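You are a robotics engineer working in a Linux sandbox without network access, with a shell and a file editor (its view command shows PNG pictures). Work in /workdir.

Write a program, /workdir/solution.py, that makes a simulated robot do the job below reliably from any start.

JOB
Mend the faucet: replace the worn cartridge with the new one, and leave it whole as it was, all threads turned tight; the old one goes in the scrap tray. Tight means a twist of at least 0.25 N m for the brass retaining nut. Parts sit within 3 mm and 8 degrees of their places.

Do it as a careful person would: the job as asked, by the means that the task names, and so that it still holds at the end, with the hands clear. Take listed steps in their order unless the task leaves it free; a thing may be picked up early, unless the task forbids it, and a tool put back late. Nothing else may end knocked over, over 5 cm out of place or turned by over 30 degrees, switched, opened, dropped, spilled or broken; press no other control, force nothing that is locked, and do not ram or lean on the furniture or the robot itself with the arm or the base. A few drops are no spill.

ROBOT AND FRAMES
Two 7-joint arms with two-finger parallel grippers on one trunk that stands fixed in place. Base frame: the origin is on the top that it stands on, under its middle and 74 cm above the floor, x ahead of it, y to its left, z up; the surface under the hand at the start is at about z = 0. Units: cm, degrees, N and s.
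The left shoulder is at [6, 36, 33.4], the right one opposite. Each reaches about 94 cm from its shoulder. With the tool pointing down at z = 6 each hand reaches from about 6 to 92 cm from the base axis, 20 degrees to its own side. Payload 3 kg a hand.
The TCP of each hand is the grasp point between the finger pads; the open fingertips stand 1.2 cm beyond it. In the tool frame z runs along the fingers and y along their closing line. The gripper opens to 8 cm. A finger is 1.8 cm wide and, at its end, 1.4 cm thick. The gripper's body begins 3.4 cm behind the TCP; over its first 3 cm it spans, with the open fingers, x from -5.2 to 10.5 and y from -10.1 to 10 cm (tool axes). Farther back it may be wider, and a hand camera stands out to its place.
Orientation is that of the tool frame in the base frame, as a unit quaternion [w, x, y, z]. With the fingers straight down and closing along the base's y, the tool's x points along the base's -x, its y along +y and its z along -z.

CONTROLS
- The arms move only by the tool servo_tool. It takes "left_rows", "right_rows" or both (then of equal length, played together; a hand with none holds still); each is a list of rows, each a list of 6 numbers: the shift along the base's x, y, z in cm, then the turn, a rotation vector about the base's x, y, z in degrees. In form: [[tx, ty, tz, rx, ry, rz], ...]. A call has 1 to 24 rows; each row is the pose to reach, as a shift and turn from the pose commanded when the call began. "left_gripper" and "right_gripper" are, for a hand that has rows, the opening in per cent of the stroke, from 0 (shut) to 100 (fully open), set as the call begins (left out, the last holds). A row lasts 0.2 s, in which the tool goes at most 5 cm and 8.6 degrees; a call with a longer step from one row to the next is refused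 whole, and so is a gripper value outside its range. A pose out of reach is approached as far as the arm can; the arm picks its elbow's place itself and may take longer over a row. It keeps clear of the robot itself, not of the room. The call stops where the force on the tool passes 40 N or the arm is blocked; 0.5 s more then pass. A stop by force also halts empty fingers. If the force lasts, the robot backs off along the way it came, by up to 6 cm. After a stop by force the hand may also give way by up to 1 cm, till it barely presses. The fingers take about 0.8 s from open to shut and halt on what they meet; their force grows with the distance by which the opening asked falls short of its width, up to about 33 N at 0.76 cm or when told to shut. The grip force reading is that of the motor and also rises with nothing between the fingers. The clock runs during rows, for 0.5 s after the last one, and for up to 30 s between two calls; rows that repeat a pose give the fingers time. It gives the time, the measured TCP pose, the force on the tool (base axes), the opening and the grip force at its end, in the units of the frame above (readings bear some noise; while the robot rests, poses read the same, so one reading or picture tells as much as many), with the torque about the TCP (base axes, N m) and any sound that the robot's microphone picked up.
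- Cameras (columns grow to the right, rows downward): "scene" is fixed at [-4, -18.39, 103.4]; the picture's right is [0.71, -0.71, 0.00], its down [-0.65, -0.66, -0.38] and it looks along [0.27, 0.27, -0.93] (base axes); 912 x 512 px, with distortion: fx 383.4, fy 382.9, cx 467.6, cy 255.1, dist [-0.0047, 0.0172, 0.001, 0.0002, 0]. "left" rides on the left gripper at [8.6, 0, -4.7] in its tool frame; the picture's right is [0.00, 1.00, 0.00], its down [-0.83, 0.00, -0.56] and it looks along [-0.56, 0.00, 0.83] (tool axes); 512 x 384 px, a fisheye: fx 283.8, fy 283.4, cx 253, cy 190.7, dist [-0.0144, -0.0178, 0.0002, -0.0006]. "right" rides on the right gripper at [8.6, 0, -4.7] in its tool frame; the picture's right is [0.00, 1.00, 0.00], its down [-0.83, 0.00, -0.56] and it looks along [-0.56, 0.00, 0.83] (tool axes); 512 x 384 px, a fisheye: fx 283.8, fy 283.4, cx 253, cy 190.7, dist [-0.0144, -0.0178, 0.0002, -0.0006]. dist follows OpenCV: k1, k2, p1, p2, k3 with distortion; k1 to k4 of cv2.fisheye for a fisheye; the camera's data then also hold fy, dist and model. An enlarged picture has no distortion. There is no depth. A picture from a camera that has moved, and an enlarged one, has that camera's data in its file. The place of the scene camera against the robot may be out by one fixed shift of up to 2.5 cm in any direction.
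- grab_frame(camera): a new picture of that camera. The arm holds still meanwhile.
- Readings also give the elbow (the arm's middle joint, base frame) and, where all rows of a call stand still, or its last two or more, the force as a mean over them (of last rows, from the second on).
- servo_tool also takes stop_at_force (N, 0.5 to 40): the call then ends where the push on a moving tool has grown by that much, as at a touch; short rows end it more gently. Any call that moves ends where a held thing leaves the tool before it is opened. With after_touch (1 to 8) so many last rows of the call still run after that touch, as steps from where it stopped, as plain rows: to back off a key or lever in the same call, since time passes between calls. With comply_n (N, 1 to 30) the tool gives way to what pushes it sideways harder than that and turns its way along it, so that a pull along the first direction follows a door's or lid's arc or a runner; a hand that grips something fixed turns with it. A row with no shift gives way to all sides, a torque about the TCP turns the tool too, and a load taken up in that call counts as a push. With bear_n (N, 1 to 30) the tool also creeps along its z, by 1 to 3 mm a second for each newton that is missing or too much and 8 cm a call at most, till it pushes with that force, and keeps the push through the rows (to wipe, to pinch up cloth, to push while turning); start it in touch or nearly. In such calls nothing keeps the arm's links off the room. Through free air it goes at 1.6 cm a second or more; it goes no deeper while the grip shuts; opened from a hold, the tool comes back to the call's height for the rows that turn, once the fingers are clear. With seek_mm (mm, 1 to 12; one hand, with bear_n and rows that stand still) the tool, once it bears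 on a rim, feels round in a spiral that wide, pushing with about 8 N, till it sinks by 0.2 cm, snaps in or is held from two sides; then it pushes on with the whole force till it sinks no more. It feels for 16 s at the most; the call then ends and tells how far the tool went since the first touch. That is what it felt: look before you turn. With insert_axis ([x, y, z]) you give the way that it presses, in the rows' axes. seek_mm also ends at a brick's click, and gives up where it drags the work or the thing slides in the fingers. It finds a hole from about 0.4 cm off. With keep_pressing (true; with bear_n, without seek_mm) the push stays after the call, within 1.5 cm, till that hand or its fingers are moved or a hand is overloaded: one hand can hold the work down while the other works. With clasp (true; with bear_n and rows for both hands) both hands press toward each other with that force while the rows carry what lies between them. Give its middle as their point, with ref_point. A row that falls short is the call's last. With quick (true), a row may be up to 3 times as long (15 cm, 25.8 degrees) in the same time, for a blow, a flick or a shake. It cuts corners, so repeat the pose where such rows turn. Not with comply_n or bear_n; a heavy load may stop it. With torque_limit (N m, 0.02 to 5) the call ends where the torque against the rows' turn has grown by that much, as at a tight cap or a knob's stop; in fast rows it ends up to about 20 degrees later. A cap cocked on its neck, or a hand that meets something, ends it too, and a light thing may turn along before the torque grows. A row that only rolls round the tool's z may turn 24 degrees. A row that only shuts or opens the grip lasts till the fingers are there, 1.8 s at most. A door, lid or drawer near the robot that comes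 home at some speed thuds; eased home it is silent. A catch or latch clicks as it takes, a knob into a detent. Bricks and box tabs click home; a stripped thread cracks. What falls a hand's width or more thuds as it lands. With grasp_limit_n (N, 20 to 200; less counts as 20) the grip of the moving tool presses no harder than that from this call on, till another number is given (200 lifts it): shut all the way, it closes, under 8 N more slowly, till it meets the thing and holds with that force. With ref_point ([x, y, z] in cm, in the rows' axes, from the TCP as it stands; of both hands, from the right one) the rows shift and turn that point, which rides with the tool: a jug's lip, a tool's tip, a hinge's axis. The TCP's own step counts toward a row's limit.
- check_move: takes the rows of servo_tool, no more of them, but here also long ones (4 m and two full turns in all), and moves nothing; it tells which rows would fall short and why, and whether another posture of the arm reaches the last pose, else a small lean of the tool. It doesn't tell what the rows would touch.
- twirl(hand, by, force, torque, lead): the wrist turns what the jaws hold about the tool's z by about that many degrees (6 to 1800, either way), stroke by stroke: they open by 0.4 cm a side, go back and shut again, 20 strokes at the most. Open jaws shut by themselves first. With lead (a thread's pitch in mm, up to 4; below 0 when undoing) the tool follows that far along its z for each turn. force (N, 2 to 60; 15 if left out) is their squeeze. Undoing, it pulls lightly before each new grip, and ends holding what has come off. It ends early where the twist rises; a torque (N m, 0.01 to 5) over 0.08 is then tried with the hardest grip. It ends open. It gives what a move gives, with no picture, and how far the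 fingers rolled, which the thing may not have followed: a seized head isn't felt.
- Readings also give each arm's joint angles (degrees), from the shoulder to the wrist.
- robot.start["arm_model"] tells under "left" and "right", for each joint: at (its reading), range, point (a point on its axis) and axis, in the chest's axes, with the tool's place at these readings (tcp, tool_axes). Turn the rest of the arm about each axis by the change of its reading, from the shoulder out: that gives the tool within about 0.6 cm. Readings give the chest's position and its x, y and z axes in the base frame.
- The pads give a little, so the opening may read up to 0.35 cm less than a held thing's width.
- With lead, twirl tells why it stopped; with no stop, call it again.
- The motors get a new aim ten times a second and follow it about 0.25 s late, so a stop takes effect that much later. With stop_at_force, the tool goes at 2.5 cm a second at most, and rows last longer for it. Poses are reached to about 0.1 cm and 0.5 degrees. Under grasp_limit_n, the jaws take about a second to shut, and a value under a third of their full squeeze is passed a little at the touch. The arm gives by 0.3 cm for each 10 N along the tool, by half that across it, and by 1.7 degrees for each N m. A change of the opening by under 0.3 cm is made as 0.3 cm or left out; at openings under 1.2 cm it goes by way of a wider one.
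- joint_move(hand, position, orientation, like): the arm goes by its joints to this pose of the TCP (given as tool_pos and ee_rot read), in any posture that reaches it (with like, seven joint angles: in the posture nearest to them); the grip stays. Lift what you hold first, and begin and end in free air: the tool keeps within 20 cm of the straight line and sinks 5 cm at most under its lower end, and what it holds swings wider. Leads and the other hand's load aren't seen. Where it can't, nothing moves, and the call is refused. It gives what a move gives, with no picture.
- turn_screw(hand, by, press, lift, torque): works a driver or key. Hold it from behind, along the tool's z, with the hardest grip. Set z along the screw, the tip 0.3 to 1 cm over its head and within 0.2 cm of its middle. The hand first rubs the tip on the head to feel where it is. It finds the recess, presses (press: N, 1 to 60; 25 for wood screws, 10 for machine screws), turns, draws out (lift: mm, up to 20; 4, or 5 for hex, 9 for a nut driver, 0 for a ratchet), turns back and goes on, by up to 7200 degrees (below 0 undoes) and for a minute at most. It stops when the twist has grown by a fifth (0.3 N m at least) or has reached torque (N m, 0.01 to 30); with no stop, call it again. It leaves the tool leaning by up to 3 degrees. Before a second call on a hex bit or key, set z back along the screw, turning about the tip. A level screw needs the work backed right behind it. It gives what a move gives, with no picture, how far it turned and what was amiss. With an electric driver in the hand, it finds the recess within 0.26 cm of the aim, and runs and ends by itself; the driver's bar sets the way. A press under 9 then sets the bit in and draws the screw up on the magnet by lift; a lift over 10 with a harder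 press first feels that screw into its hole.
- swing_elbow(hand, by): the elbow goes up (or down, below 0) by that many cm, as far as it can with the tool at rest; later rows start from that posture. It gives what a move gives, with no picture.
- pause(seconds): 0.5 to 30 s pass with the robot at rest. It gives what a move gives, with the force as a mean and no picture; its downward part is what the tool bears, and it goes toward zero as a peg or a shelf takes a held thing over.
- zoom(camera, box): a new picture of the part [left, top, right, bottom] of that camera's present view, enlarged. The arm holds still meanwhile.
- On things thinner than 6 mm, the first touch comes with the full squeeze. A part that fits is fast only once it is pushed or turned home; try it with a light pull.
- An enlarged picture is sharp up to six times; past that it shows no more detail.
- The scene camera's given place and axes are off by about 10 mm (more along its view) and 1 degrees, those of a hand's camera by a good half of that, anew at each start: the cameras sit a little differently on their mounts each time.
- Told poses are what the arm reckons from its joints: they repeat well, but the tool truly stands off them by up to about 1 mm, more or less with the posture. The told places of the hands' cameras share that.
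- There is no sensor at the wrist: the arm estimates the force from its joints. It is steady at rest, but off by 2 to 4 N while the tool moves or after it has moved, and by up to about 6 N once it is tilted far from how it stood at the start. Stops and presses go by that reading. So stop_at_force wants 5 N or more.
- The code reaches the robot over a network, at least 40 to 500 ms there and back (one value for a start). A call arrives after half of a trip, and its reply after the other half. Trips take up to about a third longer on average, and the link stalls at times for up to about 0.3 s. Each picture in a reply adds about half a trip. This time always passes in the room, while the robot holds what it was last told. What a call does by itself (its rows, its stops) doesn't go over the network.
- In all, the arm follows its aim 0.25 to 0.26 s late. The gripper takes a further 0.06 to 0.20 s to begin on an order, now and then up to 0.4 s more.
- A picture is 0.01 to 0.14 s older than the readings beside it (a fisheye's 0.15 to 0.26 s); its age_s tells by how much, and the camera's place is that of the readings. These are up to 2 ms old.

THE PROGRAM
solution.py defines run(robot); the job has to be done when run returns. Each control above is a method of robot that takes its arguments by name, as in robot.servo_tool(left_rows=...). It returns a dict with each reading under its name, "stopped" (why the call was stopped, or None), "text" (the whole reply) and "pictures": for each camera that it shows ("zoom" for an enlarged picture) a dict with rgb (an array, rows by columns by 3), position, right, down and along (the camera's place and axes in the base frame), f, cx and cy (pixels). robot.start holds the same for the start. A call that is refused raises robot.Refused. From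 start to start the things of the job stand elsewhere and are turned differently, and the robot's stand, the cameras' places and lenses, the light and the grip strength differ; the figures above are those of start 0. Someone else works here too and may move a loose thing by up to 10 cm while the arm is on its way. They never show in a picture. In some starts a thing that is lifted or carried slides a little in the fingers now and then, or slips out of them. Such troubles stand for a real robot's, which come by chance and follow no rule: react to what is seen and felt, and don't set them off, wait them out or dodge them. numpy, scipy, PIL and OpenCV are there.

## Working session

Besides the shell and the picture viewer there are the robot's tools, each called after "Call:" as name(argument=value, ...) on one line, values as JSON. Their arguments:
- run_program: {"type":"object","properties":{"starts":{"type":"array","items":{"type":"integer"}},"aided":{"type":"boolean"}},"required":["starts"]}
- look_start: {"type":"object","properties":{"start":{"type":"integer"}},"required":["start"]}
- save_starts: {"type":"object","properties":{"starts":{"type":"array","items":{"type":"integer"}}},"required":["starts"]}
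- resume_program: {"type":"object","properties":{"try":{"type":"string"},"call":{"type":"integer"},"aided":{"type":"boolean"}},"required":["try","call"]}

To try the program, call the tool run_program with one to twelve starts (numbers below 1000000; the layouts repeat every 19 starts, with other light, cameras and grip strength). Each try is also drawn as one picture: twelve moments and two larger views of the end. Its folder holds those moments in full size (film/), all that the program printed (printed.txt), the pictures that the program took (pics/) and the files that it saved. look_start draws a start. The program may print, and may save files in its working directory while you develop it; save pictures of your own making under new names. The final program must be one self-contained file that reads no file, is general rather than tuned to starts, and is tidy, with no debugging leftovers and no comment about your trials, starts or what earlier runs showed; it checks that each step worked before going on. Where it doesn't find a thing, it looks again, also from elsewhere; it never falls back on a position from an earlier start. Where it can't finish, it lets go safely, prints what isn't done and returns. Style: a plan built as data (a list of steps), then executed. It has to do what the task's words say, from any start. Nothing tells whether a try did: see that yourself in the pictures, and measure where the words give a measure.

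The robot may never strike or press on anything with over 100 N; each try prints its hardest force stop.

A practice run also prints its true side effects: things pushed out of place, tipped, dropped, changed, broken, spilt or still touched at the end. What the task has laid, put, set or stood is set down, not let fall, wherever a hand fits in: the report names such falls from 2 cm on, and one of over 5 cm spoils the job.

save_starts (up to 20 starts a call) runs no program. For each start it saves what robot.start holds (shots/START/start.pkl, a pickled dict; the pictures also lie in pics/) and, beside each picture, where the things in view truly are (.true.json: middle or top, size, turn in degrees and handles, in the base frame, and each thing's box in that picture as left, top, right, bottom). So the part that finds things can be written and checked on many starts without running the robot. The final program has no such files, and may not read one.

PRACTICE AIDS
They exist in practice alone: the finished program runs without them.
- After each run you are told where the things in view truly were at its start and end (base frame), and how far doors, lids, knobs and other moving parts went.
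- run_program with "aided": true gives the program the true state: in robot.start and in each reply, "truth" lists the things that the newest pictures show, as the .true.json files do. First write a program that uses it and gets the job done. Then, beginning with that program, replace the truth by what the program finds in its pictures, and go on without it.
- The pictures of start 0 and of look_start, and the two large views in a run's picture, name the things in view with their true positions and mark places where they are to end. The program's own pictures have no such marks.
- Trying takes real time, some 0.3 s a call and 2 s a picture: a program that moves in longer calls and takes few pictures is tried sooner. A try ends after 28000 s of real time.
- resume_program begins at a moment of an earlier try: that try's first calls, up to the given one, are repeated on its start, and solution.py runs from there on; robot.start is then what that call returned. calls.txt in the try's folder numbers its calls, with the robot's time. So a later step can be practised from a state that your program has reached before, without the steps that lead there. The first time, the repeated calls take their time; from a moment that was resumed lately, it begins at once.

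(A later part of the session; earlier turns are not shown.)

```bash
cd /workdir; cat src/d_things.py src/e_arm.py
```

```text
# ---------------------------------------------------------------- the things
# A part's frame has its origin in the middle of its underside and, once it is seated, the faucet's axes.

RED, BLUE, GREEN = (0.83, -0.11), (-0.29, 0.31), (-0.59, -0.53)
BRASS, BROWN, WOOD = (0.24, -0.55), (0.26, -0.3), (0.18, -0.33)

LEVER = Shape(Lathe((0, 0), (1.9, 0), (1.9, 1.85), (1.82, 2.08), (1.6, 2.2), (0, 2.2)),
              Box((-8.4, -0.62, 1.3), (-1.7, 0.62, 2.15)),
              *(tube(2.1, 2.21, 0.275, frame=Pose((0, y, 0))) for y in (-0.6, 0.6)))
DOME = Shape(Lathe((2.75, 0), (3.0, 0), (3.0, 2.17), (2.85, 2.55), (2.5, 2.9), (2.0, 3.1), (1.33, 3.1), (1.33, 2.8),
                   (2.0, 2.8), (2.75, 2.2)))
NUT = Shape(Lathe((2.3, 0), (2.63, 0), (2.63, 2.5), (1.3, 2.5), (1.3, 2.1), (2.3, 2.1), sides=12))
RING = Shape(tube(0, 1.0, 1.82, 1.22))
TAB = Box((-2.15, -0.25, 1.75), (-1.6, 0.25, 2.3))
CARTRIDGE = Shape(tube(0, 2.6, 1.76), tube(2.6, 4.7, 1.16), Box((-0.5, -0.5, 4.7), (0.5, 0.5, 6.8)), TAB)
BLOCK = Box((-4.75, -7.5, 0), (4.75, 7.5, 2))
FAUCET = Shape(BLOCK, tube(2, 2.3, 3.22), tube(2.3, 8.4, 2.56), rod(vec(0, 0, 6.5), vec(8.1, -20.1, 10.7), 1.1),
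               Box((-1, -9.5, 0), (1, 9.5, 0.4)))
BARREL = Shape(tube(8.4, 10.7, 2.25, 1.81), Box((-2.23, -0.35, 10.15), (-1.8, 0.35, 10.7)))
TRAY_FLOOR = Box((-5, -6, 0), (5, 6, 0.4))
TRAY = Shape(TRAY_FLOOR, *(Box((5 * s, -6, 0), (4.7 * s, 6, 3)) for s in (-1, 1)),
             *(Box((-5, 6 * s, 0), (5, 5.7 * s, 3)) for s in (-1, 1)))
PAGE = Pose((-9.65, 0, 0), turn(ry=30))
LEAFLET = Shape(Box((0, -21, 0), (0.02, 21, 30.6), PAGE), pitch=3)
ROUND_LEAFLET = Shape(Box((-0.7, -22, -1), (5, 22, 31.5), PAGE), Box((0, -22, 0), (10.5, 22, 18)), pitch=9)
WALLS = Shape(Box((48, -80, 0), (70, 80, 120)), Box((-50, 61, 0), (70, 80, 120)), pitch=99)
DOTS_HEIGHT, DOTS_APART, DOT_AREA = 16.1, 1.2, 0.24
THREAD_PITCH_MM = 1.5

UPRIGHT, ON_SIDE, UPSIDE_DOWN = turn(), turn(rx=90), turn(rx=180)

# z: the TCP's height on the upright part; middle: where to hold it otherwise; flats: the turns that the
# fingers may have about it, if it isn't round there; shoulder: the height of a wider piece below; x: off its axis.
Grip = namedtuple("Grip", "z middle width flats shoulder x", defaults=(None, 0, 0))
STEM, NECK, ENDS = Grip(6.1, 5.9, 1.0, (0, 90, 180, 270), 4.7), Grip(4.0, 3.7, 2.3, None, 2.6), Grip(3.4, 3.4, 6.8)
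HUB, HANDLE = Grip(1.4, 0.9, 3.8, (180, 210, 150, 0, 30, 330)), Grip(1.7, 1.7, 1.24, (180, 0), 0, -5)

# repeat: the turn after which it looks the same (0: round); ways: how it can lie; seat: its height in the faucet;
# mouth: the height at which it meets the close fit; guide: the thing that it is lined up with.
Kind = namedtuple("Kind", "shape colour repeat ways seat mouth guide grips", defaults=(None,) * 4)
KINDS = {
    "lever": Kind(LEVER, None, 360, (UPRIGHT, UPSIDE_DOWN, ON_SIDE, ON_SIDE.T), 13.9, 15.3, "dome", [HUB, HANDLE]),
    "dome": Kind(DOME, None, 0, (UPRIGHT, UPSIDE_DOWN, ON_SIDE), 10.4, 12.5, "nut", [Grip(1.8, 1.1, 6.0)]),
    "nut": Kind(NUT, BRASS, 30, (UPRIGHT, UPSIDE_DOWN, ON_SIDE @ turn(rz=15)), 10.0, 11.2, "barrel",
                [Grip(2.2, 1.2, 5.15, range(15, 360, 30))]),
    "ring": Kind(RING, GREEN, 0, (UPRIGHT, ON_SIDE), 11.1, 13.2, "new cartridge", [Grip(1.42, 0.5, 3.6)]),
    "worn cartridge": Kind(CARTRIDGE, BROWN, 360, (UPRIGHT, turn(ry=90)), 8.5, 10.7, "barrel", [STEM, NECK, ENDS]),
    "new cartridge": Kind(CARTRIDGE, BLUE, 360, (UPRIGHT, turn(ry=90)), 8.5, 10.7, "barrel", [STEM, NECK, ENDS]),
    "faucet": Kind(FAUCET, WOOD, 360, (UPRIGHT,)),
    "barrel": Kind(BARREL, BRASS, 360, (UPRIGHT,)),
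    "tray": Kind(TRAY, RED, 180, (UPRIGHT,)),
    "leaflet": Kind(LEAFLET, None, 360, (UPRIGHT,)),
}
STACK = ("worn cartridge", "ring", "nut", "dome", "lever")


def middle_of(shape):
    return (shape.low + shape.high) / 2 * UP


def resting(shape, R):
    """The shape turned by R, with its middle over the origin and its lowest point at height 0."""
    return Pose(-R @ middle_of(shape) * [1, 1, 0] - UP * (shape.skin @ R[2]).min(), R)


def rests(kind, way, step):
    """The poses of a thing that lies that way, turned in steps that move its ends by about the given one."""
    pose = resting(kind.shape, way)
    period = kind.repeat if abs(way[2, 2]) > 0.5 else 360
    radius = np.linalg.norm(pose(kind.shape.skin)[:, :2], axis=1).max()
    count = max(1, int(np.ceil(np.radians(period) * radius / (3 * step))))
    return [Pose(R=turn(rz=period * k / count)) * pose for k in range(count)]


class Room:
    """What stands on the bench, as far as it is known, and the robot's own fixed parts."""

    def __init__(self):
        foot = Shape(tube(0, 7, 4.5), Box((-13, -2.8, 6.5), (7.4, 2.8, 9.2)), pitch=3)
        pole = Shape(rod(9 * UP, vec(-16.5, 0, 89), 2.2), pitch=3)
        base = Shape(Box((-15, -9, 0), (7.2, 9, 2.5)), tube(0, 21, 9.3), tube(21, 40, 7), pitch=3)
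        self.fixed = [Solid(shape, Pose()) for shape in (foot, pole)]
        self.fixed += [Solid(base, Pose((6, y, 0))) for y in (-36, 36)]
        self.poses = {}

    def solid(self, name):
        return Solid(ROUND_LEAFLET if name == "leaflet" else KINDS[name].shape, self.poses[name])

    def solids(self, *without):
        walls = [Solid(WALLS, Pose(self.poses["faucet"].p))] if "faucet" in self.poses else []
        return self.fixed + walls + [self.solid(name) for name in self.poses if name not in without]

    def middle(self, name):
        return self.poses[name](middle_of(KINDS[name].shape))

    def ground(self, places):
        """The height of what a part would lie on at each place."""
        heights = np.zeros(len(places))
        for name, slab in (("faucet", BLOCK), ("tray", TRAY_FLOOR)):
            if name in self.poses:
                over = slab.gap(self.poses[name].local(places) * [1, 1, 0] + 0.2 * UP) < 0
                heights[over] = 2 * slab.half[2]
        return heights

    def grounded(self, name, pose):
        """The pose at the height at which the part's main piece lies on what is under it."""
        points = pose(KINDS[name].shape.pieces[0].skin(0.3))
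        return pose.moved((self.ground(points.mean(axis=0)[None])[0] - points[:, 2].min()) * UP)

    def seat(self, name):
        return self.poses["faucet"].moved(KINDS[name].seat * UP)

    def on_faucet(self, name):
        offset = self.middle(name) - self.poses["faucet"].p
        return np.hypot(*offset[:2]) < 2.5 and offset[2] > 8

    def in_tray(self, name):
        points = self.poses["tray"].local(self.poses[name](KINDS[name].shape.skin))
        return (abs(points[:, :2]) < TRAY_FLOOR.half[:2] + 0.3).all() and points[:, 2].min() < 1.2


# ---------------------------------------------------------------- the arms

DOWN = turn(ry=180)
HIGH = 38.0
HAND = Shape(Box((-1.9, -10.1, -5.5), (1.9, 10.1, -3.5)), Box((-3.0, -10.3, -10.4), (3.0, 10.3, -5.5)),
             Box((7.6, -1.4, -7.8), (10.7, 1.4, -4.2)), Box((3, -0.6, -9.8), (8, 0.6, -6)),
             Box((-5.2, -1.8, -8.8), (-3, 1.8, -4.7)), pitch=1.0)
WRIST = Shape(tube(-28, -10.4, 5.0), Box((-3.3, -9.5, -16), (3.3, 9.5, -10.4)), pitch=2.0)
FOREARM = Shape(tube(-5.5, 12.5, 5, frame=Pose(R=turn(rx=-90))), Box((-4, 3, -11), (4, 11.5, 0)),
                Box((-4, -3, -18), (4, 9.5, -11)), tube(-30, -18, 6), pitch=3)
ELBOW = Shape(tube(-11, 11, 6.5, frame=Pose(R=turn(rx=90))), pitch=4)
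SHOULDER = ((0, -13), (5, -13), (5, -4), (8, 0), (8, 10), (5, 13), (0, 13))

# Each link as its offset across and its length along the arm; the ranges of the joints, less a margin.
UPPER_ARM, LOWER_ARM, TOOL_LINK = (8.25, 31.6), (-8.25, 38.4), (-8.8, 20.7)
LOWEST, HIGHEST = vec(-158, -94, -158, 40, -150, -28, -202), vec(158, 94, 158, 171, 150, 172, 112)
MIDDLE = (LOWEST + HIGHEST) / 2
CM_PER_DEGREE = vec(1.0, 1.0, 1.0, 0.8, 0.4, 0.5, 0.25)


class Setback(Exception):
    """Something didn't go as it should; the step may be tried again."""


class Refusal(Setback):
    """The robot wouldn't do what was asked, and nothing has moved."""


@lru_cache(maxsize=None)
def fingers(width):
    return Shape(*(box for s in (-1, 1) for box in (
        Box((-0.9, s * width / 2, -0.8), (0.9, s * (width / 2 + 1.4), 1.2)),
        Box((-1.1, s * (width / 2 + 0.8), -3.5), (1.1, s * (width / 2 + 2.6), -0.8)))))


def tilt_between(a, b):
    """The shortest turn from the direction a to the direction b, as a rotation vector."""
    return unit(np.cross(a, b)) * np.degrees(np.arccos(np.clip(a @ b, -1, 1)))


def corner(a, b, opposite):
    """The angle between two sides of a triangle, in radians."""
    return np.arccos(np.clip((a * a + b * b - opposite * opposite) / (2 * a * b), -1, 1))


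def dense(way, step, degrees=8.0):
    """The poses after the way's first one, on straight lines through its others, in steps no longer than given."""
    poses = []
    for a, b in zip(way, way[1:]):
        shift, swing = b.p - a.p, turn_of(b.R @ a.R.T)
        count = max(1, int(np.ceil(max(np.linalg.norm(shift) / step, np.linalg.norm(swing) / degrees))))
        poses += [Pose(a.p + share * shift, turn(*(share * swing)) @ a.R) for share in np.arange(1, count + 1) / count]
    return poses


class Arm:
    """One arm with its gripper and camera. It keeps its pose, and the pose of what it holds in the tool frame."""

    def __init__(self, robot, side):
        self.robot, self.side = robot, side
        self.sign = 1 if side == "right" else -1
        self.shoulder = vec(6, -36 * self.sign, 33.4)
        self.choose_rest(-38 * self.sign)
        self.wide = View(robot.start["pictures"][side])
        self.mount, self.grey, self.lenses = Pose(), (0, 0), []
        self.held = self.grasp = self.gripped = self.exit = None
        self.barred = []
        self.read(robot.start)
        self.pose = self.measured
        self.place_lens(self.wide.told)

    def read(self, reply):
        self.reply = reply
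        self.width, self.angles = reply[self.side + "_width"], vec(*reply[self.side + "_joint angles"])
        w, x, y, z = reply[self.side + "_ee_rot"]
        self.measured = Pose(reply[self.side + "_tool_pos"], Rotation.from_quat([x, y, z, w]).as_matrix())

    def place_lens(self, told):
        """Average the camera's told place on the tool; from it, a picture tells the tool's pose without noise."""
        self.lenses.append(self.measured.inverse() * told)
        self.lens = Pose(np.mean([lens.p for lens in self.lenses], axis=0),
                         Rotation.from_matrix([lens.R for lens in self.lenses]).mean().as_matrix())

    def look(self, point=None, radius=None):
        """A picture, once the arm has settled; with a point, an enlarged one of what lies within the radius about it."""
        self.order(self.robot.pause, seconds=0.5)
        if point is None:
            picture = self.robot.grab_frame(camera=self.side)["pictures"][self.side]
        else:
            self.wide.pose = self.pose * self.lens * self.mount
            half = np.clip(radius * self.wide.scale(point), 43, 180)
            centre = np.clip(self.wide.project(point), half, self.wide.size - 1 - half)
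            box = np.r_[centre - half, centre + half].tolist()
            picture = self.robot.zoom(camera=self.side, box=box)["pictures"]["zoom"]
        self.place_lens(camera_of(picture))
        self.pose = camera_of(picture) * self.lens.inverse()
        own = [Solid(fingers(round(self.width, 1)), self.pose), Solid(Shape(HAND.pieces[0], pitch=9), self.pose)]
        return View(picture, self.mount, self.grey, own + ([self.load()] if self.held else []))

    def load(self):
        return Solid(KINDS[self.held].shape, self.pose * self.grasp)

    def holds(self):
        return self.held is not None and self.width > self.gripped - 0.5

    def links(self, angles):
        """The frames of the elbow, of the forearm at the wrist, and of the tool at these joint angles."""
        j1, j2, j3, j4, j5, j6, j7 = angles * self.sign ** np.arange(1, 8)
        upper_arm = Pose(self.shoulder, turn(rz=j1) @ turn(ry=j2) @ turn(rz=j3))
        elbow = upper_arm * Pose((UPPER_ARM[0], 0, UPPER_ARM[1]), turn(ry=j4))
        wrist = elbow * Pose((LOWER_ARM[0], 0, LOWER_ARM[1]), turn(rz=j5))
        return elbow, wrist, wrist * Pose(R=turn(ry=j6)) * Pose((TOOL_LINK[0], 0, TOOL_LINK[1]), turn(rz=j7))

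    def joints(self, pose):
        """The joint angles that reach the pose with the elbow on top, or None. The last joint's range is scanned."""
        j7 = np.radians(np.arange(LOWEST[6], HIGHEST[6]))
        cos, sin = np.cos(j7)[:, None], self.sign * np.sin(j7)[:, None]
        x6, y6, z6 = cos * pose.R[:, 0] - sin * pose.R[:, 1], sin * pose.R[:, 0] + cos * pose.R[:, 1], pose.R[:, 2]
        out = pose.p - TOOL_LINK[0] * x6 - TOOL_LINK[1] * z6 - self.shoulder
        span, upper, lower = np.linalg.norm(out, axis=1), np.hypot(*UPPER_ARM), np.hypot(*LOWER_ARM)
        j1, slope = np.arctan2(out[:, 1], out[:, 0]), np.arccos(out[:, 2] / span)
        j2 = slope - corner(span, upper, lower) - np.arctan2(*UPPER_ARM)
        j24 = slope + corner(span, lower, upper) - np.arctan2(*LOWER_ARM)
        y4 = np.c_[-np.sin(j1), np.cos(j1), 0 * j1]
        z4 = np.c_[np.cos(j1) * np.sin(j24), np.sin(j1) * np.sin(j24), np.cos(j24)]
        j5 = np.arctan2((np.cross(y4, y6) * z4).sum(axis=1), (y4 * y6).sum(axis=1))
        j6 = np.arctan2(-(x6 * z4).sum(axis=1), z4 @ z6)
        angles = np.degrees(np.c_[self.sign * j1, j2, 0 * j1, j24 - j2, self.sign * j5, j6, j7])
        skew = (y6 * z4).sum(axis=1)
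        fits = (skew[:-1] * skew[1:] <= 0) & ((angles >= LOWEST) & (angles <= HIGHEST)).all(axis=1)[:-1]
        return min(angles[:-1][fits], key=lambda found: abs(found[4]), default=None)

    def strain(self, pose):
        """How awkward the pose is for the arm: 0 if it is easy, infinite if it is out of reach."""
        angles = self.joints(pose)
        if angles is None:
            return np.inf
        margins = np.minimum(angles - LOWEST, HIGHEST - angles)
        return max(0, 12 - margins[3]) / 3 + max(0, 45 - margins[6]) / 20 + max(0, abs(angles[4]) - 60) / 20

    def swing(self, pose):
        """How far the joint that has to turn most is from the pose."""
        angles = self.joints(pose)
        return np.inf if angles is None else abs(angles - self.angles).max()

    def body(self, frames, width, load=None):
        """Points on the arm with its links at these frames, and on the load, which is a solid in the tool frame."""
        elbow, wrist, tool = frames
        cloud = [fingers(round(width, 1)).skin, HAND.skin, WRIST.skin] + ([load.pose(load.shape.skin)] if load else [])
        return np.r_[tool(np.concatenate(cloud)), wrist(FOREARM.skin * [1, self.sign, 1]), elbow(ELBOW.skin)]

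    def body_at(self, pose, width):
        angles = self.joints(pose)
        return None if angles is None else self.body((*self.links(angles)[:2], pose), width)

    def passage(self, stations, step):
        """The frames of the links as the joints go from station to station, about every step cm, or None."""
        ends = [self.angles if pose is self.pose else self.joints(pose) for pose in stations]
        if any(end is None for end in ends):
            return None
        return [self.links(angles) for a, b in zip(ends, ends[1:])
                for angles in np.linspace(a, b, 2 + int(np.max(abs(b - a) * CM_PER_DEGREE) / step))[1:]]

    def choose_rest(self, y):
        """Set the pose in which the arm waits, and the solid that it makes there."""
        self.rest = Pose((45, y, HIGH + 17), turn(rz=45 * self.sign) @ DOWN)
        angles = self.joints(self.rest)
        points = [self.shoulder, *(frame.p for frame in self.links(angles))]
        housing = Lathe(*SHOULDER, frame=Pose(self.shoulder, turn(rz=angles[0]) @ turn(rx=90)))
        self.at_rest = Solid(Shape(housing, *(rod(a, b, 8) for a, b in zip(points, points[1:])), pitch=9), Pose())

    def rows(self, poses):
        rows, swing = [], np.zeros(3)
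        for pose in poses:
            short = turn_of(pose.R @ self.pose.R.T)
            long = short - 360 * unit(short)
            swing = short if np.linalg.norm(short - swing) <= np.linalg.norm(long - swing) else long
            rows.append(np.r_[pose.p - self.pose.p, swing].tolist())
        return {self.side + "_rows": rows}

    def reaches(self, stations):
        """Whether the robot itself finds room for the arm all the way through the stations."""
        poses = [tool for _, _, tool in self.passage([self.pose, *stations], 22)]
        poses = poses[::-1 - len(poses) // 25][::-1]
        try:
            text = self.robot.check_move(**self.rows(poses))["text"]
        except self.robot.Refused:
            return False
        self.barred += [poses[int(row) - 1] for row in re.findall(r"\(row (\d+): the arm would meet", text)]
        return "every row is in reach" in text

    def is_barred(self, pose):
        """Whether the robot has found itself in the way at about that pose."""
        return any(np.linalg.norm(pose.p - bar.p) < 3 and np.sum(pose.R * bar.R) > 2.8 for bar in self.barred)

    def order(self, control, **arguments):
        """Call one of the robot's controls and take the pose from its readings."""
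        try:
            self.read(control(**arguments))
        except self.robot.Refused as refusal:
            raise Refusal(f"the robot refused: {refusal}") from refusal
        self.pose = self.measured
        if self.held and not self.holds():
            raise Setback(f"the {self.held} slipped out of the fingers")
        return self.reply

    def move(self, way, step=2.0, touch=None):
        """Follow the way. With touch (N), stop at a contact, and tell whether there was one."""
        poses = dense([self.pose, *way, way[-1]], step)
        guard = {"stop_at_force": touch} if touch else {}
        for first in range(0, len(poses), 22):
            rows = poses[first:first + 22]
            reply = self.order(self.robot.servo_tool, **self.rows(rows), **guard)
            if reply["stopped"] and touch:
                return True
            miss = np.linalg.norm(self.measured.p - rows[-1].p)
            if reply["stopped"] or miss > 2 or "out of reach" in reply["text"] and miss > 0.5:
                raise Setback(f"the {self.side} arm fell short: {reply['stopped'] or 'out of reach'}")
            self.pose = rows[-1] if miss < 0.3 else self.measured
        return False

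    def sweep(self, pose):
        """Go to the pose by the joints, so that the elbow ends on top; if that is refused, servo along the same arc."""
        x, y, z, w = Rotation.from_matrix(pose.R).as_quat().tolist()
        try:
            stopped = self.order(self.robot.joint_move, hand=self.side, position=pose.p.tolist(),
                                 orientation=[w, x, y, z], like=self.joints(pose).tolist())["stopped"]
        except Refusal:
            stopped = self.move([tool for _, _, tool in self.passage([self.pose, pose], 6)][:-1] + [pose], 3.0, 15)
        if stopped:
            raise Setback(f"the {self.side} arm was stopped on its way")

    def open(self, width):
        """Set the opening; 0 shuts the fingers on what lies between them."""
        pose = self.pose
        self.order(self.robot.servo_tool, **self.rows([pose]), **{self.side + "_gripper": min(100.0, width * 12.5)})
        self.pose = pose

    def press(self, force, seek=None):
        """Push down with that force; with seek (mm), feel round for the hole first."""
        options = {"seek_mm": seek, "insert_axis": [0, 0, -1]} if seek else {}
        return self.order(self.robot.servo_tool, **self.rows([self.pose] * 8), bear_n=force, **options)
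```

```bash
cd /workdir; cat src/f_routes.py src/g_eyes.py
```

```text
# ---------------------------------------------------------------- ways through the room

ROOMY, WIDE, NARROW = 2.4, 1.1, 0.25
TO_LIFT, TO_SET_DOWN = -0.4, 0.5


class Pilot:
    """Leads one arm at a time through the room, while the other one rests at its side."""

    def __init__(self, robot, room):
        self.room = room
        self.arms = [Arm(robot, side) for side in ("right", "left")]
        self.arm, self.trail = self.arms[0], []

    def clearance(self, arm, points, *without):
        """How near the points of an arm come to anything; none at all counts as touching."""
        if points is None:
            return 0.0
        solids = [other.at_rest for other in self.arms if other is not arm] + self.room.solids(*without)
        return min(gap_to(solids, points, 2.5).min(), points[:, 2].min() + 0.13)

    def route(self, arm, start, goal, width, load=None):
        """The stations of a way that keeps clear of everything, or None.

        If need be it leads over the faucet, or back to a station by which the arm has come.
        """
        way = self.hop(arm, start, goal, width, load)
        middle = Pose(self.room.poses["faucet"].p + vec(4, 0, 28), turn(rz=90 * arm.sign) @ DOWN)
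        for station in [middle, *(self.trail if start is self.arm.pose else [])]:
            if way is None:
                second = self.hop(arm, station, goal, width, load)
                first = second and self.hop(arm, start, station, width, load)
                way = first and first + second
        return way

    def hop(self, arm, start, goal, width, load):
        """The stations of a low way up, across and down, or None. A tight start may be left, if it gets no tighter."""
        def gap(*stations):
            frames = arm.passage(stations, 2.0)
            if frames is None or any(arm.is_barred(tool) for _, _, tool in frames if np.linalg.norm(tool.p - start.p) > 6):
                return 0.0
            return self.clearance(arm, np.concatenate([arm.body(links, width, load) for links in frames]))

        least = min(WIDE - 0.3, gap(start, start) - 0.1)
        best, way = WIDE - 0.4, None
        for height in (0, *np.arange(min(start.p[2], goal.p[2]) + 3, HIGH, 4), HIGH):
            up, over = (pose.moved((height - pose.p[2]) * UP) if height > pose.p[2] + 0.5 else pose for pose in (start, goal))
            across = gap(up, over)
            if across > best + 0.1 and gap(over, goal) > WIDE - 0.3 and gap(start, up) > least:
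                best, way = across, [pose for pose in dict.fromkeys([up, over, goal]) if pose is not start]
            if best > ROOMY - 0.1:
                break
        return way

    def shaft(self, arm, pose, width, name, grasp, leeway):
        """The pose in free air from which the hand goes straight in to that one, or None if there is no room.

        On one of the two ways the fingers are open, and on the other they bring the part, which needs the leeway.
        """
        shape = KINDS[name].shape
        around = [Solid(shape, pose * grasp)]
        threaded = np.linalg.norm((pose * grasp).p[:2] - self.room.poses["faucet"].p[:2]) < 2.5
        for out in [UP] + ([] if threaded or pose.R[2, 2] < -0.97 else [-pose.R[:, 2]]):
            for rise in np.arange(0, 24, 1.0):
                here = pose.moved(rise * out)
                hand = arm.body_at(here, width)
                gap = self.clearance(arm, hand, name)
                if gap < NARROW or arm.is_barred(here):
                    break
                free = gap_to(around, hand).min()
                carried = gap_to(self.room.solids(name), (here * grasp)(shape.skin), 2.5).min()
                if free < 0.15 or (rise and carried < leeway and not threaded):
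                    break
                if rise >= 4 and min(gap, carried, free) > WIDE:
                    return here
        return None

    def use(self, arm):
        if arm is not self.arm:
            self.withdraw()
            self.arm, self.trail = arm, []

    def withdraw(self):
        if np.linalg.norm(self.arm.pose.p - self.arm.rest.p) > 1 and not self.travel(self.arm.rest):
            raise Setback(f"the {self.arm.side} arm finds no way back")

    def travel(self, goal):
        """Go to the goal if there is a way that the arm can follow; tell whether it went."""
        arm = self.arm
        load = Solid(KINDS[arm.held].shape, arm.grasp) if arm.held else None
        way = self.route(arm, arm.pose, goal, arm.width, load)
        if way is None or not arm.reaches(way):
            return False
        self.trail = [arm.pose, *way[:-1]][::-1]
        for station in way:
            arm.sweep(station)
        return True

    def viewpoint(self, arm, point, distance, slant, yaw):
        """The upright tool pose whose camera sees the point from that distance and slant, on the side set by yaw."""
        R = turn(rz=yaw) @ DOWN
        eye = point + distance * turn(rz=yaw) @ turn(ry=-slant) @ UP
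        return Pose(eye - R @ arm.lens.p, R)

    def face(self, point, distance, slant, name=None, unlike=()):
        """Bring a camera to see the point, from another side than the poses in unlike; tell whether one got there."""
        choices = []
        for arm, further, yaw in product(self.arms, (0, 8, 16), range(0, 360, 30)):
            pose = self.viewpoint(arm, point, distance + further, slant, yaw)
            alike = sum(np.linalg.norm(turn_of(pose.R @ other.R.T)) < 80 for other in unlike)
            choices.append((arm.strain(pose) + arm.swing(pose) / 120 + further / 3 + 3 * (arm is not self.arm) + 6 * alike, arm, pose))
        targets = point + grid(1.5, 1.5)
        targets = targets[gap_to(self.room.solids(name), targets) > 0.1]
        for cost, arm, pose in sorted(choices, key=lambda choice: choice[0]):
            if cost == np.inf or self.clearance(arm, arm.body_at(pose, arm.width)) < WIDE:
                continue
            if not len(targets) or in_sight(targets, (pose * arm.lens).p, self.room.solids(name)).mean() > 0.75:
                self.use(arm)
                if self.travel(pose):
                    return True
        return False


# ---------------------------------------------------------------- finding and measuring

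STANDING = (1.0, 1.0, 0.05, 0.5, 0.5, 10)
LEVEL = (1.0, 1.0, 0.01, 0.03, 0.03, 10)
LYING = (1.0, 1.0, 0.01, 2, 2, 10)
ANYHOW = (1.0, 1.0, 0.3, 6, 6, 10)
IN_FINGERS = (0.4, 0.08, 0.4, 1.5, 6, 3)
SQUARE_IN_FINGERS = (0.4, 0.08, 0.4, 0.05, 0.05, 3)
FIXED = (0.1, 0.1, 0.03, 0.3, 0.3, 1.5)
SURE = 0.55

# The tool's yaw, its height over the lever's dots, and its shift along its own x and y.
CALIBRATION = ((90, 9, -4, 4), (90, 9, 2, -4), (90, 3.5, 0, 0), (150, 4, 0, 0), (210, 4, 0, 0), (190, 18, -3, 0),
               (90, 18, 0, 0), (-10, 18, -3, 0), (-30, 4, 0, 0), (30, 4, 0, 0))


def find_dots(view, near):
    """The pixels of the lever's red dot and of its blue one, or None."""
    blobs = []
    for colour in (vec(*RED) * 0.6, BLUE):
        blobs.append([])
        contours = cv2.findContours(view.tinted(colour).astype(np.uint8), cv2.RETR_LIST, cv2.CHAIN_APPROX_NONE)[0]
        for contour in contours:
            rim = view.cast(contour[:, 0], DOTS_HEIGHT)[:, :2].astype(np.float32)
            moments = cv2.moments(rim)
            if 0.5 < moments["m00"] / DOT_AREA < 1.7 and cv2.minEnclosingCircle(rim)[1] < 0.4:
                blobs[-1].append(vec(moments["m10"] / moments["m00"], moments["m01"] / moments["m00"], DOTS_HEIGHT))
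    pairs = [np.array(pair) for pair in product(*blobs) if abs(np.linalg.norm(pair[0] - pair[1]) - DOTS_APART) < 0.2]
    return view.project(min(pairs, key=lambda pair: np.linalg.norm(pair.mean(axis=0) - near))) if pairs else None


class Eyes:
    """Finds things with the hand cameras and enters them into the room."""

    def __init__(self, pilot):
        self.pilot, self.room = pilot, pilot.room

    def judge(self, views, name, guesses, doubt, reach, axes=None):
        """The best fit from any of the guesses; where the thing may be elsewhere, its colour has to agree too."""
        shape, others = KINDS[name].shape, self.room.solids(name)
        colour = None if doubt is FIXED else KINDS[name].colour
        best = Match(None, 0.0)
        for guess in guesses:
            match = fit(views, Solid(shape, guess), doubt, others, reach, axes)
            if match.support > best.support:
                if colour is None or colour_share(views, Solid(shape, match.pose), colour, others) > 0.25:
                    best = match
        return best

    def spot(self, views, name, centre, span, step, ways=None):
        """The best match for a thing that lies on the bench within the span of the centre."""
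        kind, others = KINDS[name], self.room.solids(name)
        places = centre * [1, 1, 0] + grid(span, step)
        places[:, 2] = self.room.ground(places) * bool(kind.grips)
        likely = np.zeros(len(places), bool)
        for view in views:
            pixels = view.project(places + middle_of(kind.shape) * bool(kind.grips))
            signs = view.tinted(kind.colour) if kind.colour else np.linalg.norm(view.grain(2.0), axis=-1) > 0.5
            size = 1 + int(np.ptp(kind.shape.skin[:, 1]) * view.scale(centre))
            likely |= view.shows(pixels) & (sample(cv2.blur(signs * 1.0, (size, size)), pixels[None])[0] > 0.1)
        places = places[likely & (gap_to(others, places + 1.5 * UP) > 0.4)]
        tiles = np.unique(np.c_[(places - centre)[:, :2] / (24 * step), places[:, 2]].round(), axis=0, return_inverse=True)[1]
        best = Match(None, 0.0)
        for way in ways or kind.ways:
            bundles = [(rest.moved(tile.mean(axis=0)), tile - tile.mean(axis=0))
                       for tile in (places[tiles.ravel() == k] for k in np.unique(tiles)) for rest in rests(kind, way, step)]
            guesses = search(views, kind.shape, bundles, step, others)
            match = self.judge(views, name, guesses, ANYHOW if kind.grips else STANDING, 2 * step)
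            best = max(best, match, key=lambda found: found.support)
        return best

    def spot_on_faucet(self, views, name):
        """The best match for a part that sits on the faucet, home or not."""
        kind = KINDS[name]
        shifts = np.concatenate([grid(0.4, 0.2) + z * UP for z in np.arange(0, 15.5 - kind.seat, 0.2)])
        bundles = [(Pose(self.room.seat(name).p, rest.R), shifts) for rest in rests(kind, UPRIGHT, 0.3)]
        guesses = search(views, kind.shape, bundles, 0.2, self.room.solids(name))
        return self.judge(views, name, guesses, (0.3, 0.3, 0.5, 12, 12, 10), 0.6)

    def views_of(self, point, radius, name, slants=(12, 35)):
        """Enlarged pictures of the point from different sides."""
        views, stations = [], []
        for slant in slants:
            if self.pilot.face(point, 20, slant, name, stations):
                stations.append(self.pilot.arm.pose)
                views.append(self.pilot.arm.look(point, radius))
        return views

    def inspect(self, name, point):
        """Look closely for the part at that point; enter it and tell whether it is there."""
        kind = KINDS[name]
        views = self.views_of(point, np.linalg.norm(kind.shape.skin - middle_of(kind.shape), axis=1).max() + 2.5, name)
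        if not views:
            return False
        match = self.spot_on_faucet(views, name) if point[2] > 8 else self.spot(views, name, point, 2.0, 0.2)
        if match.support < SURE:
            return False
        pose = match.pose
        if point[2] < 8:
            centre, axis = pose(middle_of(kind.shape)), pose.R[:, 2]
            plumb = np.sign(axis[2]) * UP if abs(axis[2]) > 0.7 else unit(axis * [1, 1, 0])
            flat = Pose(centre, turn(*tilt_between(axis, plumb)) @ pose.R) * Pose(-middle_of(kind.shape))
            level = self.judge(views, name, [self.room.grounded(name, flat)], LEVEL if plumb[2] else LYING, 0.3)
            if level.support > max(SURE, match.support - 0.2):
                pose = self.room.grounded(name, level.pose)
        if kind.shape is CARTRIDGE and pose.lean < 30:
            def tab_rating(guess):
                hiding = [Solid(CARTRIDGE, guess), *self.room.solids(name)]
                return sum(rate([view], Solid(Shape(TAB), guess), np.zeros((1, 3)), 0.03, hiding)[0] for view in views)
            pose = max((pose * Pose(R=turn(rz=quarter)) for quarter in range(0, 360, 90)), key=tab_rating)
        self.room.poses[name] = pose
        return True

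    def locate(self, name, last_seen):
        """Look for a part where it was seen last, then farther and farther off, then all over again from new sides."""
        self.room.poses.pop(name, None)
        axis = self.room.poses["faucet"].p
        if np.linalg.norm((last_seen - axis)[:2]) < 6 and last_seen[2] > 8:
            if self.inspect(name, axis + (KINDS[name].seat + 2) * UP):
                return
        aims = [aim for aim in vec(28, -6, 0) + grid(44, 22) if 0 < aim[0] < 66 and -66 < aim[1] < 50]
        aims = [last_seen * [1, 1, 0]] * 3 + sorted(aims, key=lambda aim: np.linalg.norm(aim - last_seen)) * 2
        stations = {}
        for aim in aims:
            before = stations.setdefault(tuple(aim), [])
            if self.pilot.face(aim + 2 * UP, 32, 25, name, before):
                before.append(self.pilot.arm.pose)
                match = self.spot([self.pilot.arm.look(aim, 16)], name, aim, 15, 0.35)
                if match.support > 0.7 * SURE and self.inspect(name, match.pose(middle_of(KINDS[name].shape))):
                    return
        raise Setback(f"the {name} is nowhere to be seen")

    def find_tray(self):
        """See whether the tray still stands where it did, and follow it if not."""
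        pose = self.room.poses["tray"]
        if self.pilot.face(pose(2 * UP), 26, 25, "tray"):
            views = [self.pilot.arm.look()]
            match = self.spot(views, "tray", pose.p, 1.5, 0.3)
            if match.support < SURE:
                match = self.spot(views, "tray", pose.p, 14, 0.5)
            if match.support > SURE:
                self.room.poses["tray"] = match.pose

    def check(self, name):
        """Measure a part at rest anew from where the hand stands; tell whether it is still about there."""
        kind, pose = KINDS[name], self.room.poses[name]
        view = self.pilot.arm.look(self.room.middle(name), 5.0)
        guesses = search([view], kind.shape, [(pose, grid(1.2, 0.12))], 0.12, self.room.solids(name) + view.fingers)
        match = self.judge([view], name, [pose, *guesses], LEVEL if pose.lean < 2 else LYING, 0.3)
        if match.support > SURE:
            self.room.poses[name] = match.pose
        return match.support > SURE

    def measure_load(self, guide=None):
        """Measure how the held part sits in the fingers, and the guide below it, if one is named."""
        arm = self.pilot.arm
        shape, pose = arm.load()
        view = arm.look(pose(middle_of(shape) * 0.5), 5.5)
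        hiding = view.fingers.pop()
        shifts = grid(1.0, 0.1)[:, [0, 2, 1]] @ arm.pose.R.T
        bundles = [(arm.pose * Pose(R=turn(ry=pitch)) * arm.grasp, shifts) for pitch in (-24, -16, -8, 0, 8, 16, 24)]
        guesses = [hiding.pose] + search([view], shape, bundles, 0.1, view.fingers, keep=2)
        match = self.judge([view], arm.held, guesses, IN_FINGERS, 0.3, arm.pose.R)
        if match.support < 0.8 * SURE:
            raise Setback(f"the {arm.held} can't be made out in the fingers")
        if shape is not CARTRIDGE and (pose.inverse() * match.pose).lean < 3:
            square = self.judge([view], arm.held, [Pose(match.pose.p, pose.R)], SQUARE_IN_FINGERS, 0.2, arm.pose.R)
            match = square if square.support > match.support - 0.1 else match
        arm.grasp = arm.pose.inverse() * match.pose
        if guide:
            view.fingers.append(arm.load())
            match = self.judge([view], guide, [self.room.poses[guide]], FIXED, 0.25)
            return match.pose if match.support > SURE else None
        return None

    def calibrate(self):
        """Find the true place of the working arm's camera from many views of the two dots on the lever."""
        arm, near, sightings = self.pilot.arm, self.room.poses["faucet"].p + DOTS_HEIGHT * UP, []
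        for yaw, height, x, y in CALIBRATION:
            R = turn(rz=arm.sign * yaw) @ DOWN
            pose = Pose(near + height * UP + R @ vec(x, y, 0), R)
            if arm.strain(pose) < np.inf and self.pilot.travel(pose):
                view = arm.look(near, 3.0)
                dots = find_dots(view, near)
                if dots is not None:
                    sightings.append((view, dots))
        if len(sightings) < 5:
            raise Setback(f"the {arm.side} camera doesn't see the dots of the lever")

        def misses(values):
            dots = values[6:].reshape(2, 3)
            errors = [0.02 * values[:3], 0.01 * values[3:6], [dots[:, 2].mean() - DOTS_HEIGHT]]
            for view, pixels in sightings:
                view.pose = view.told * Pose(values[:3], turn(*values[3:6]))
                errors.append((view.project(dots) - pixels).ravel() / view.scale(near))
            return np.concatenate(errors)

        first = np.r_[np.zeros(6), sightings[0][0].cast(sightings[0][1], DOTS_HEIGHT).ravel()]
        result = least_squares(misses, first, loss="soft_l1", f_scale=0.05)
        if np.median(abs(result.fun)) > 0.05:
            raise Setback(f"the views of the {arm.side} camera don't agree")
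        arm.mount = Pose(result.x[:3], turn(*result.x[3:6]))
        return [View(view.picture, arm.mount, arm.grey, view.fingers) for view, _ in sightings]
```

```bash
cd /workdir; cat src/h_grasps.py
```

```text
# ---------------------------------------------------------------- choosing how to move a part

# Pick and place are tool poses; over_pick and over_place lie in free air before them.
Transfer = namedtuple("Transfer", "arm grip pick over_pick place over_place")
PITCHES = (0, 15, -15, 30, -30, 40, -40, -50, -56)


def opening(grip):
    return min(8.0, grip.width + 1.6)


def grasps(name, pose, pitches):
    """The tool poses that hold the part where it lies, each with its cost and its grip."""
    kind, axis = KINDS[name], pose.R[:, 2]
    lying = abs(axis[2]) < 0.85
    down = -UP if lying else -axis * np.sign(axis[2])
    for grip in kind.grips:
        if grip is ENDS:
            lines = [axis, -axis]
        elif grip.flats or not lying:
            lines = [pose.R @ turn(rz=angle)[:, 1] for angle in grip.flats or range(0, 360, 15)]
        else:
            lines = [side * unit(np.cross(UP, axis)) for side in (-1, 1)]
        centre = pose(vec(grip.x, 0, grip.z if axis[2] > 0.85 else grip.middle))
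        floor = max(0, pose(kind.shape.skin)[:, 2].min()) + grip.shoulder * (axis[2] > 0.85)
        for (order, line), pitch in product(enumerate(lines), pitches):
            if abs(line @ down) < 0.15:
                across = unit(np.cross(line, down))
                R = np.c_[across, line, np.cross(across, line)] @ turn(ry=pitch)
                lowest = floor + 0.2 + 1.2 * abs(R[2, 2]) + 0.9 * abs(R[2, 0]) + (grip.width / 2 + 2) * abs(R[2, 1])
                cost = abs(pitch) / 8 + {NECK: 1.5, ENDS: 15, HANDLE: 15, HUB: 0.7 * order}.get(grip, 0)
                yield cost, grip, Pose(centre + max(0, lowest - centre[2]) * UP, R)


class Planner:
    """Chooses the arm, the grasp and the place with which a part can be taken to one of several goals."""

    def __init__(self, pilot):
        self.pilot, self.room = pilot, pilot.room
        self.tried = []

    def repeats(self, name, pick):
        """How often about that grasp has been chosen for the part before."""
        offsets = (pick.inverse() * earlier for part, earlier in self.tried if part == name)
        return sum(np.linalg.norm(off.p) < 1 and np.linalg.norm(turn_of(off.R)) < 25 for off in offsets)

    def transfer(self, name, goals, twist=0):
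        """The easiest transfer; goals gives, for an arm and its tool pose on the part, part poses with their costs.

        With a twist (1 to tighten, -1 to undo), the wrist is to have room for the strokes.
        """
        pilot, pose, choices, shafts = self.pilot, self.room.poses[name], [], {}

        def shaft(arm, place, width, grasp):
            key = (arm, width, *place.p.round(), *(place.R * 8).round().ravel())
            if key not in shafts or shafts[key]:
                shafts[key] = pilot.shaft(arm, place, width, name, grasp, TO_SET_DOWN)
            return shafts[key]

        straight = self.room.on_faucet(name) and KINDS[name].shape is not CARTRIDGE
        for arm, (cost, grip, pick) in product(pilot.arms, grasps(name, pose, (0,) if straight else PITCHES)):
            cost += arm.strain(pick) + 2 * (arm is not pilot.arm) + arm.swing(pick) / 200 + 3 * self.repeats(name, pick)
            if cost < np.inf:
                cost += min((cost for cost, _ in islice(goals(arm, pick), 24)), default=np.inf)
                cost += abs(twist * (arm.joints(pick)[6] - MIDDLE[6] + 75 * twist * arm.sign)) / 30
                choices.append((cost, arm, grip, pick))
        for cost, arm, grip, pick in sorted(choices, key=lambda choice: choice[0]):
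            grasp, width = pick.inverse() * pose, opening(grip)
            over_pick = cost < np.inf and pilot.shaft(arm, pick, width, name, grasp, TO_LIFT)
            if not over_pick:
                continue
            places = (goal * grasp.inverse() for _, goal in goals(arm, pick))
            ends = ((place, shaft(arm, place, width, grasp)) for place in islice(places, 900))
            there = None
            for place, over_place in islice((pair for pair in ends if pair[1]), 6):
                if there is None:
                    pilot.use(arm)
                    there = pilot.route(arm, arm.pose, over_pick, width)
                    if there is None or not arm.reaches(there + [pick]):
                        break
                rest = self.room.poses.pop(name)
                on = pilot.route(arm, over_pick, over_place, grip.width, Solid(KINDS[name].shape, grasp))
                self.room.poses[name] = rest
                if on is not None and arm.reaches(there + [pick] + on + [place]):
                    self.tried.append((name, pick))
                    return Transfer(arm, grip, pick, over_pick, place, over_place)
        return None

    def into_faucet(self, name):
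        """The part in its seat; a round one goes back turned as it was, if that can be done."""
        kind, seat = KINDS[name], self.room.seat(name)

        def goals(arm, pick):
            grasp = pick.inverse() * self.room.poses[name]
            if -grasp.R[2, 2] > (0.8 if kind.shape is CARTRIDGE else 0.99) and abs(grasp.inverse().p[0]) < 2:
                turns = [0] if kind.repeat == 360 else range(0, 360, 30)
                poses = [(3.0 * (angle and not kind.repeat), seat * Pose(R=turn(rz=angle))) for angle in turns]
                yield from self.ranked(arm, grasp, poses)
        return goals

    def ranked(self, arm, grasp, goals):
        rated = [(cost + arm.strain(goal * grasp.inverse()), goal) for cost, goal in goals]
        return sorted((pair for pair in rated if pair[0] < np.inf), key=lambda pair: pair[0])

    def free_spots(self):
        """Free places on the bench; those with open room all round them come first, and then the near ones."""
        spots = vec(30, -5, 0) + grid(35, 2.5)
        spots = spots[(spots[:, 0] > 8) & (spots[:, 0] < 55)]
        to_all, to_big = (np.min([gap_to(solids, spots + z * UP, 14) for z in (1, 6, 9)], axis=0)
                          for solids in (self.room.solids(), self.room.solids(*STACK)))
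        costs = np.linalg.norm(spots - self.room.poses["faucet"].p, axis=1) / 10 - to_big
        return spots[[k for k in np.argsort(costs) if to_all[k] > 6.5]]

    def onto(self, name, spots, lean=0):
        """The part set down at one of the spots, upright or, with a lean of 90, on its side."""
        shape, pose = KINDS[name].shape, self.room.poses[name]

        def goals(arm, pick):
            grasp, line, axis = pick.inverse() * pose, pick.R[:, 1], pose.R[:, 2]
            if lean == 0:
                tip = tilt_between(axis, UP)
                tips = [tip - slack * unit(tip) for slack in ((0, 6, 12) if pose.lean > 45 else (0,))]
            elif abs(axis[2]) < 0.85:
                tips = [tilt_between(axis, unit(axis * [1, 1, 0]))]
            else:
                tips = [side * angle * line for angle, side in product((102, 96, 90, 82), (-1, 1))]
            for tip in tips:
                laid = resting(shape, turn(*tip) @ pose.R)
                if (laid * grasp.inverse())(HAND.skin)[:, 2].min() + spots[0, 2] > 0.5:
                    for rank, spot in enumerate(spots):
                        turned = [(abs(angle) / 120 + rank / 20, Pose(spot, turn(rz=angle)) * laid)
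                                  for angle in range(-180, 180, 45)]
                        yield from (pair for pair in self.ranked(arm, grasp, turned) if pair[0] < turned[4][0] + 2.5)
                    return
        return goals
```

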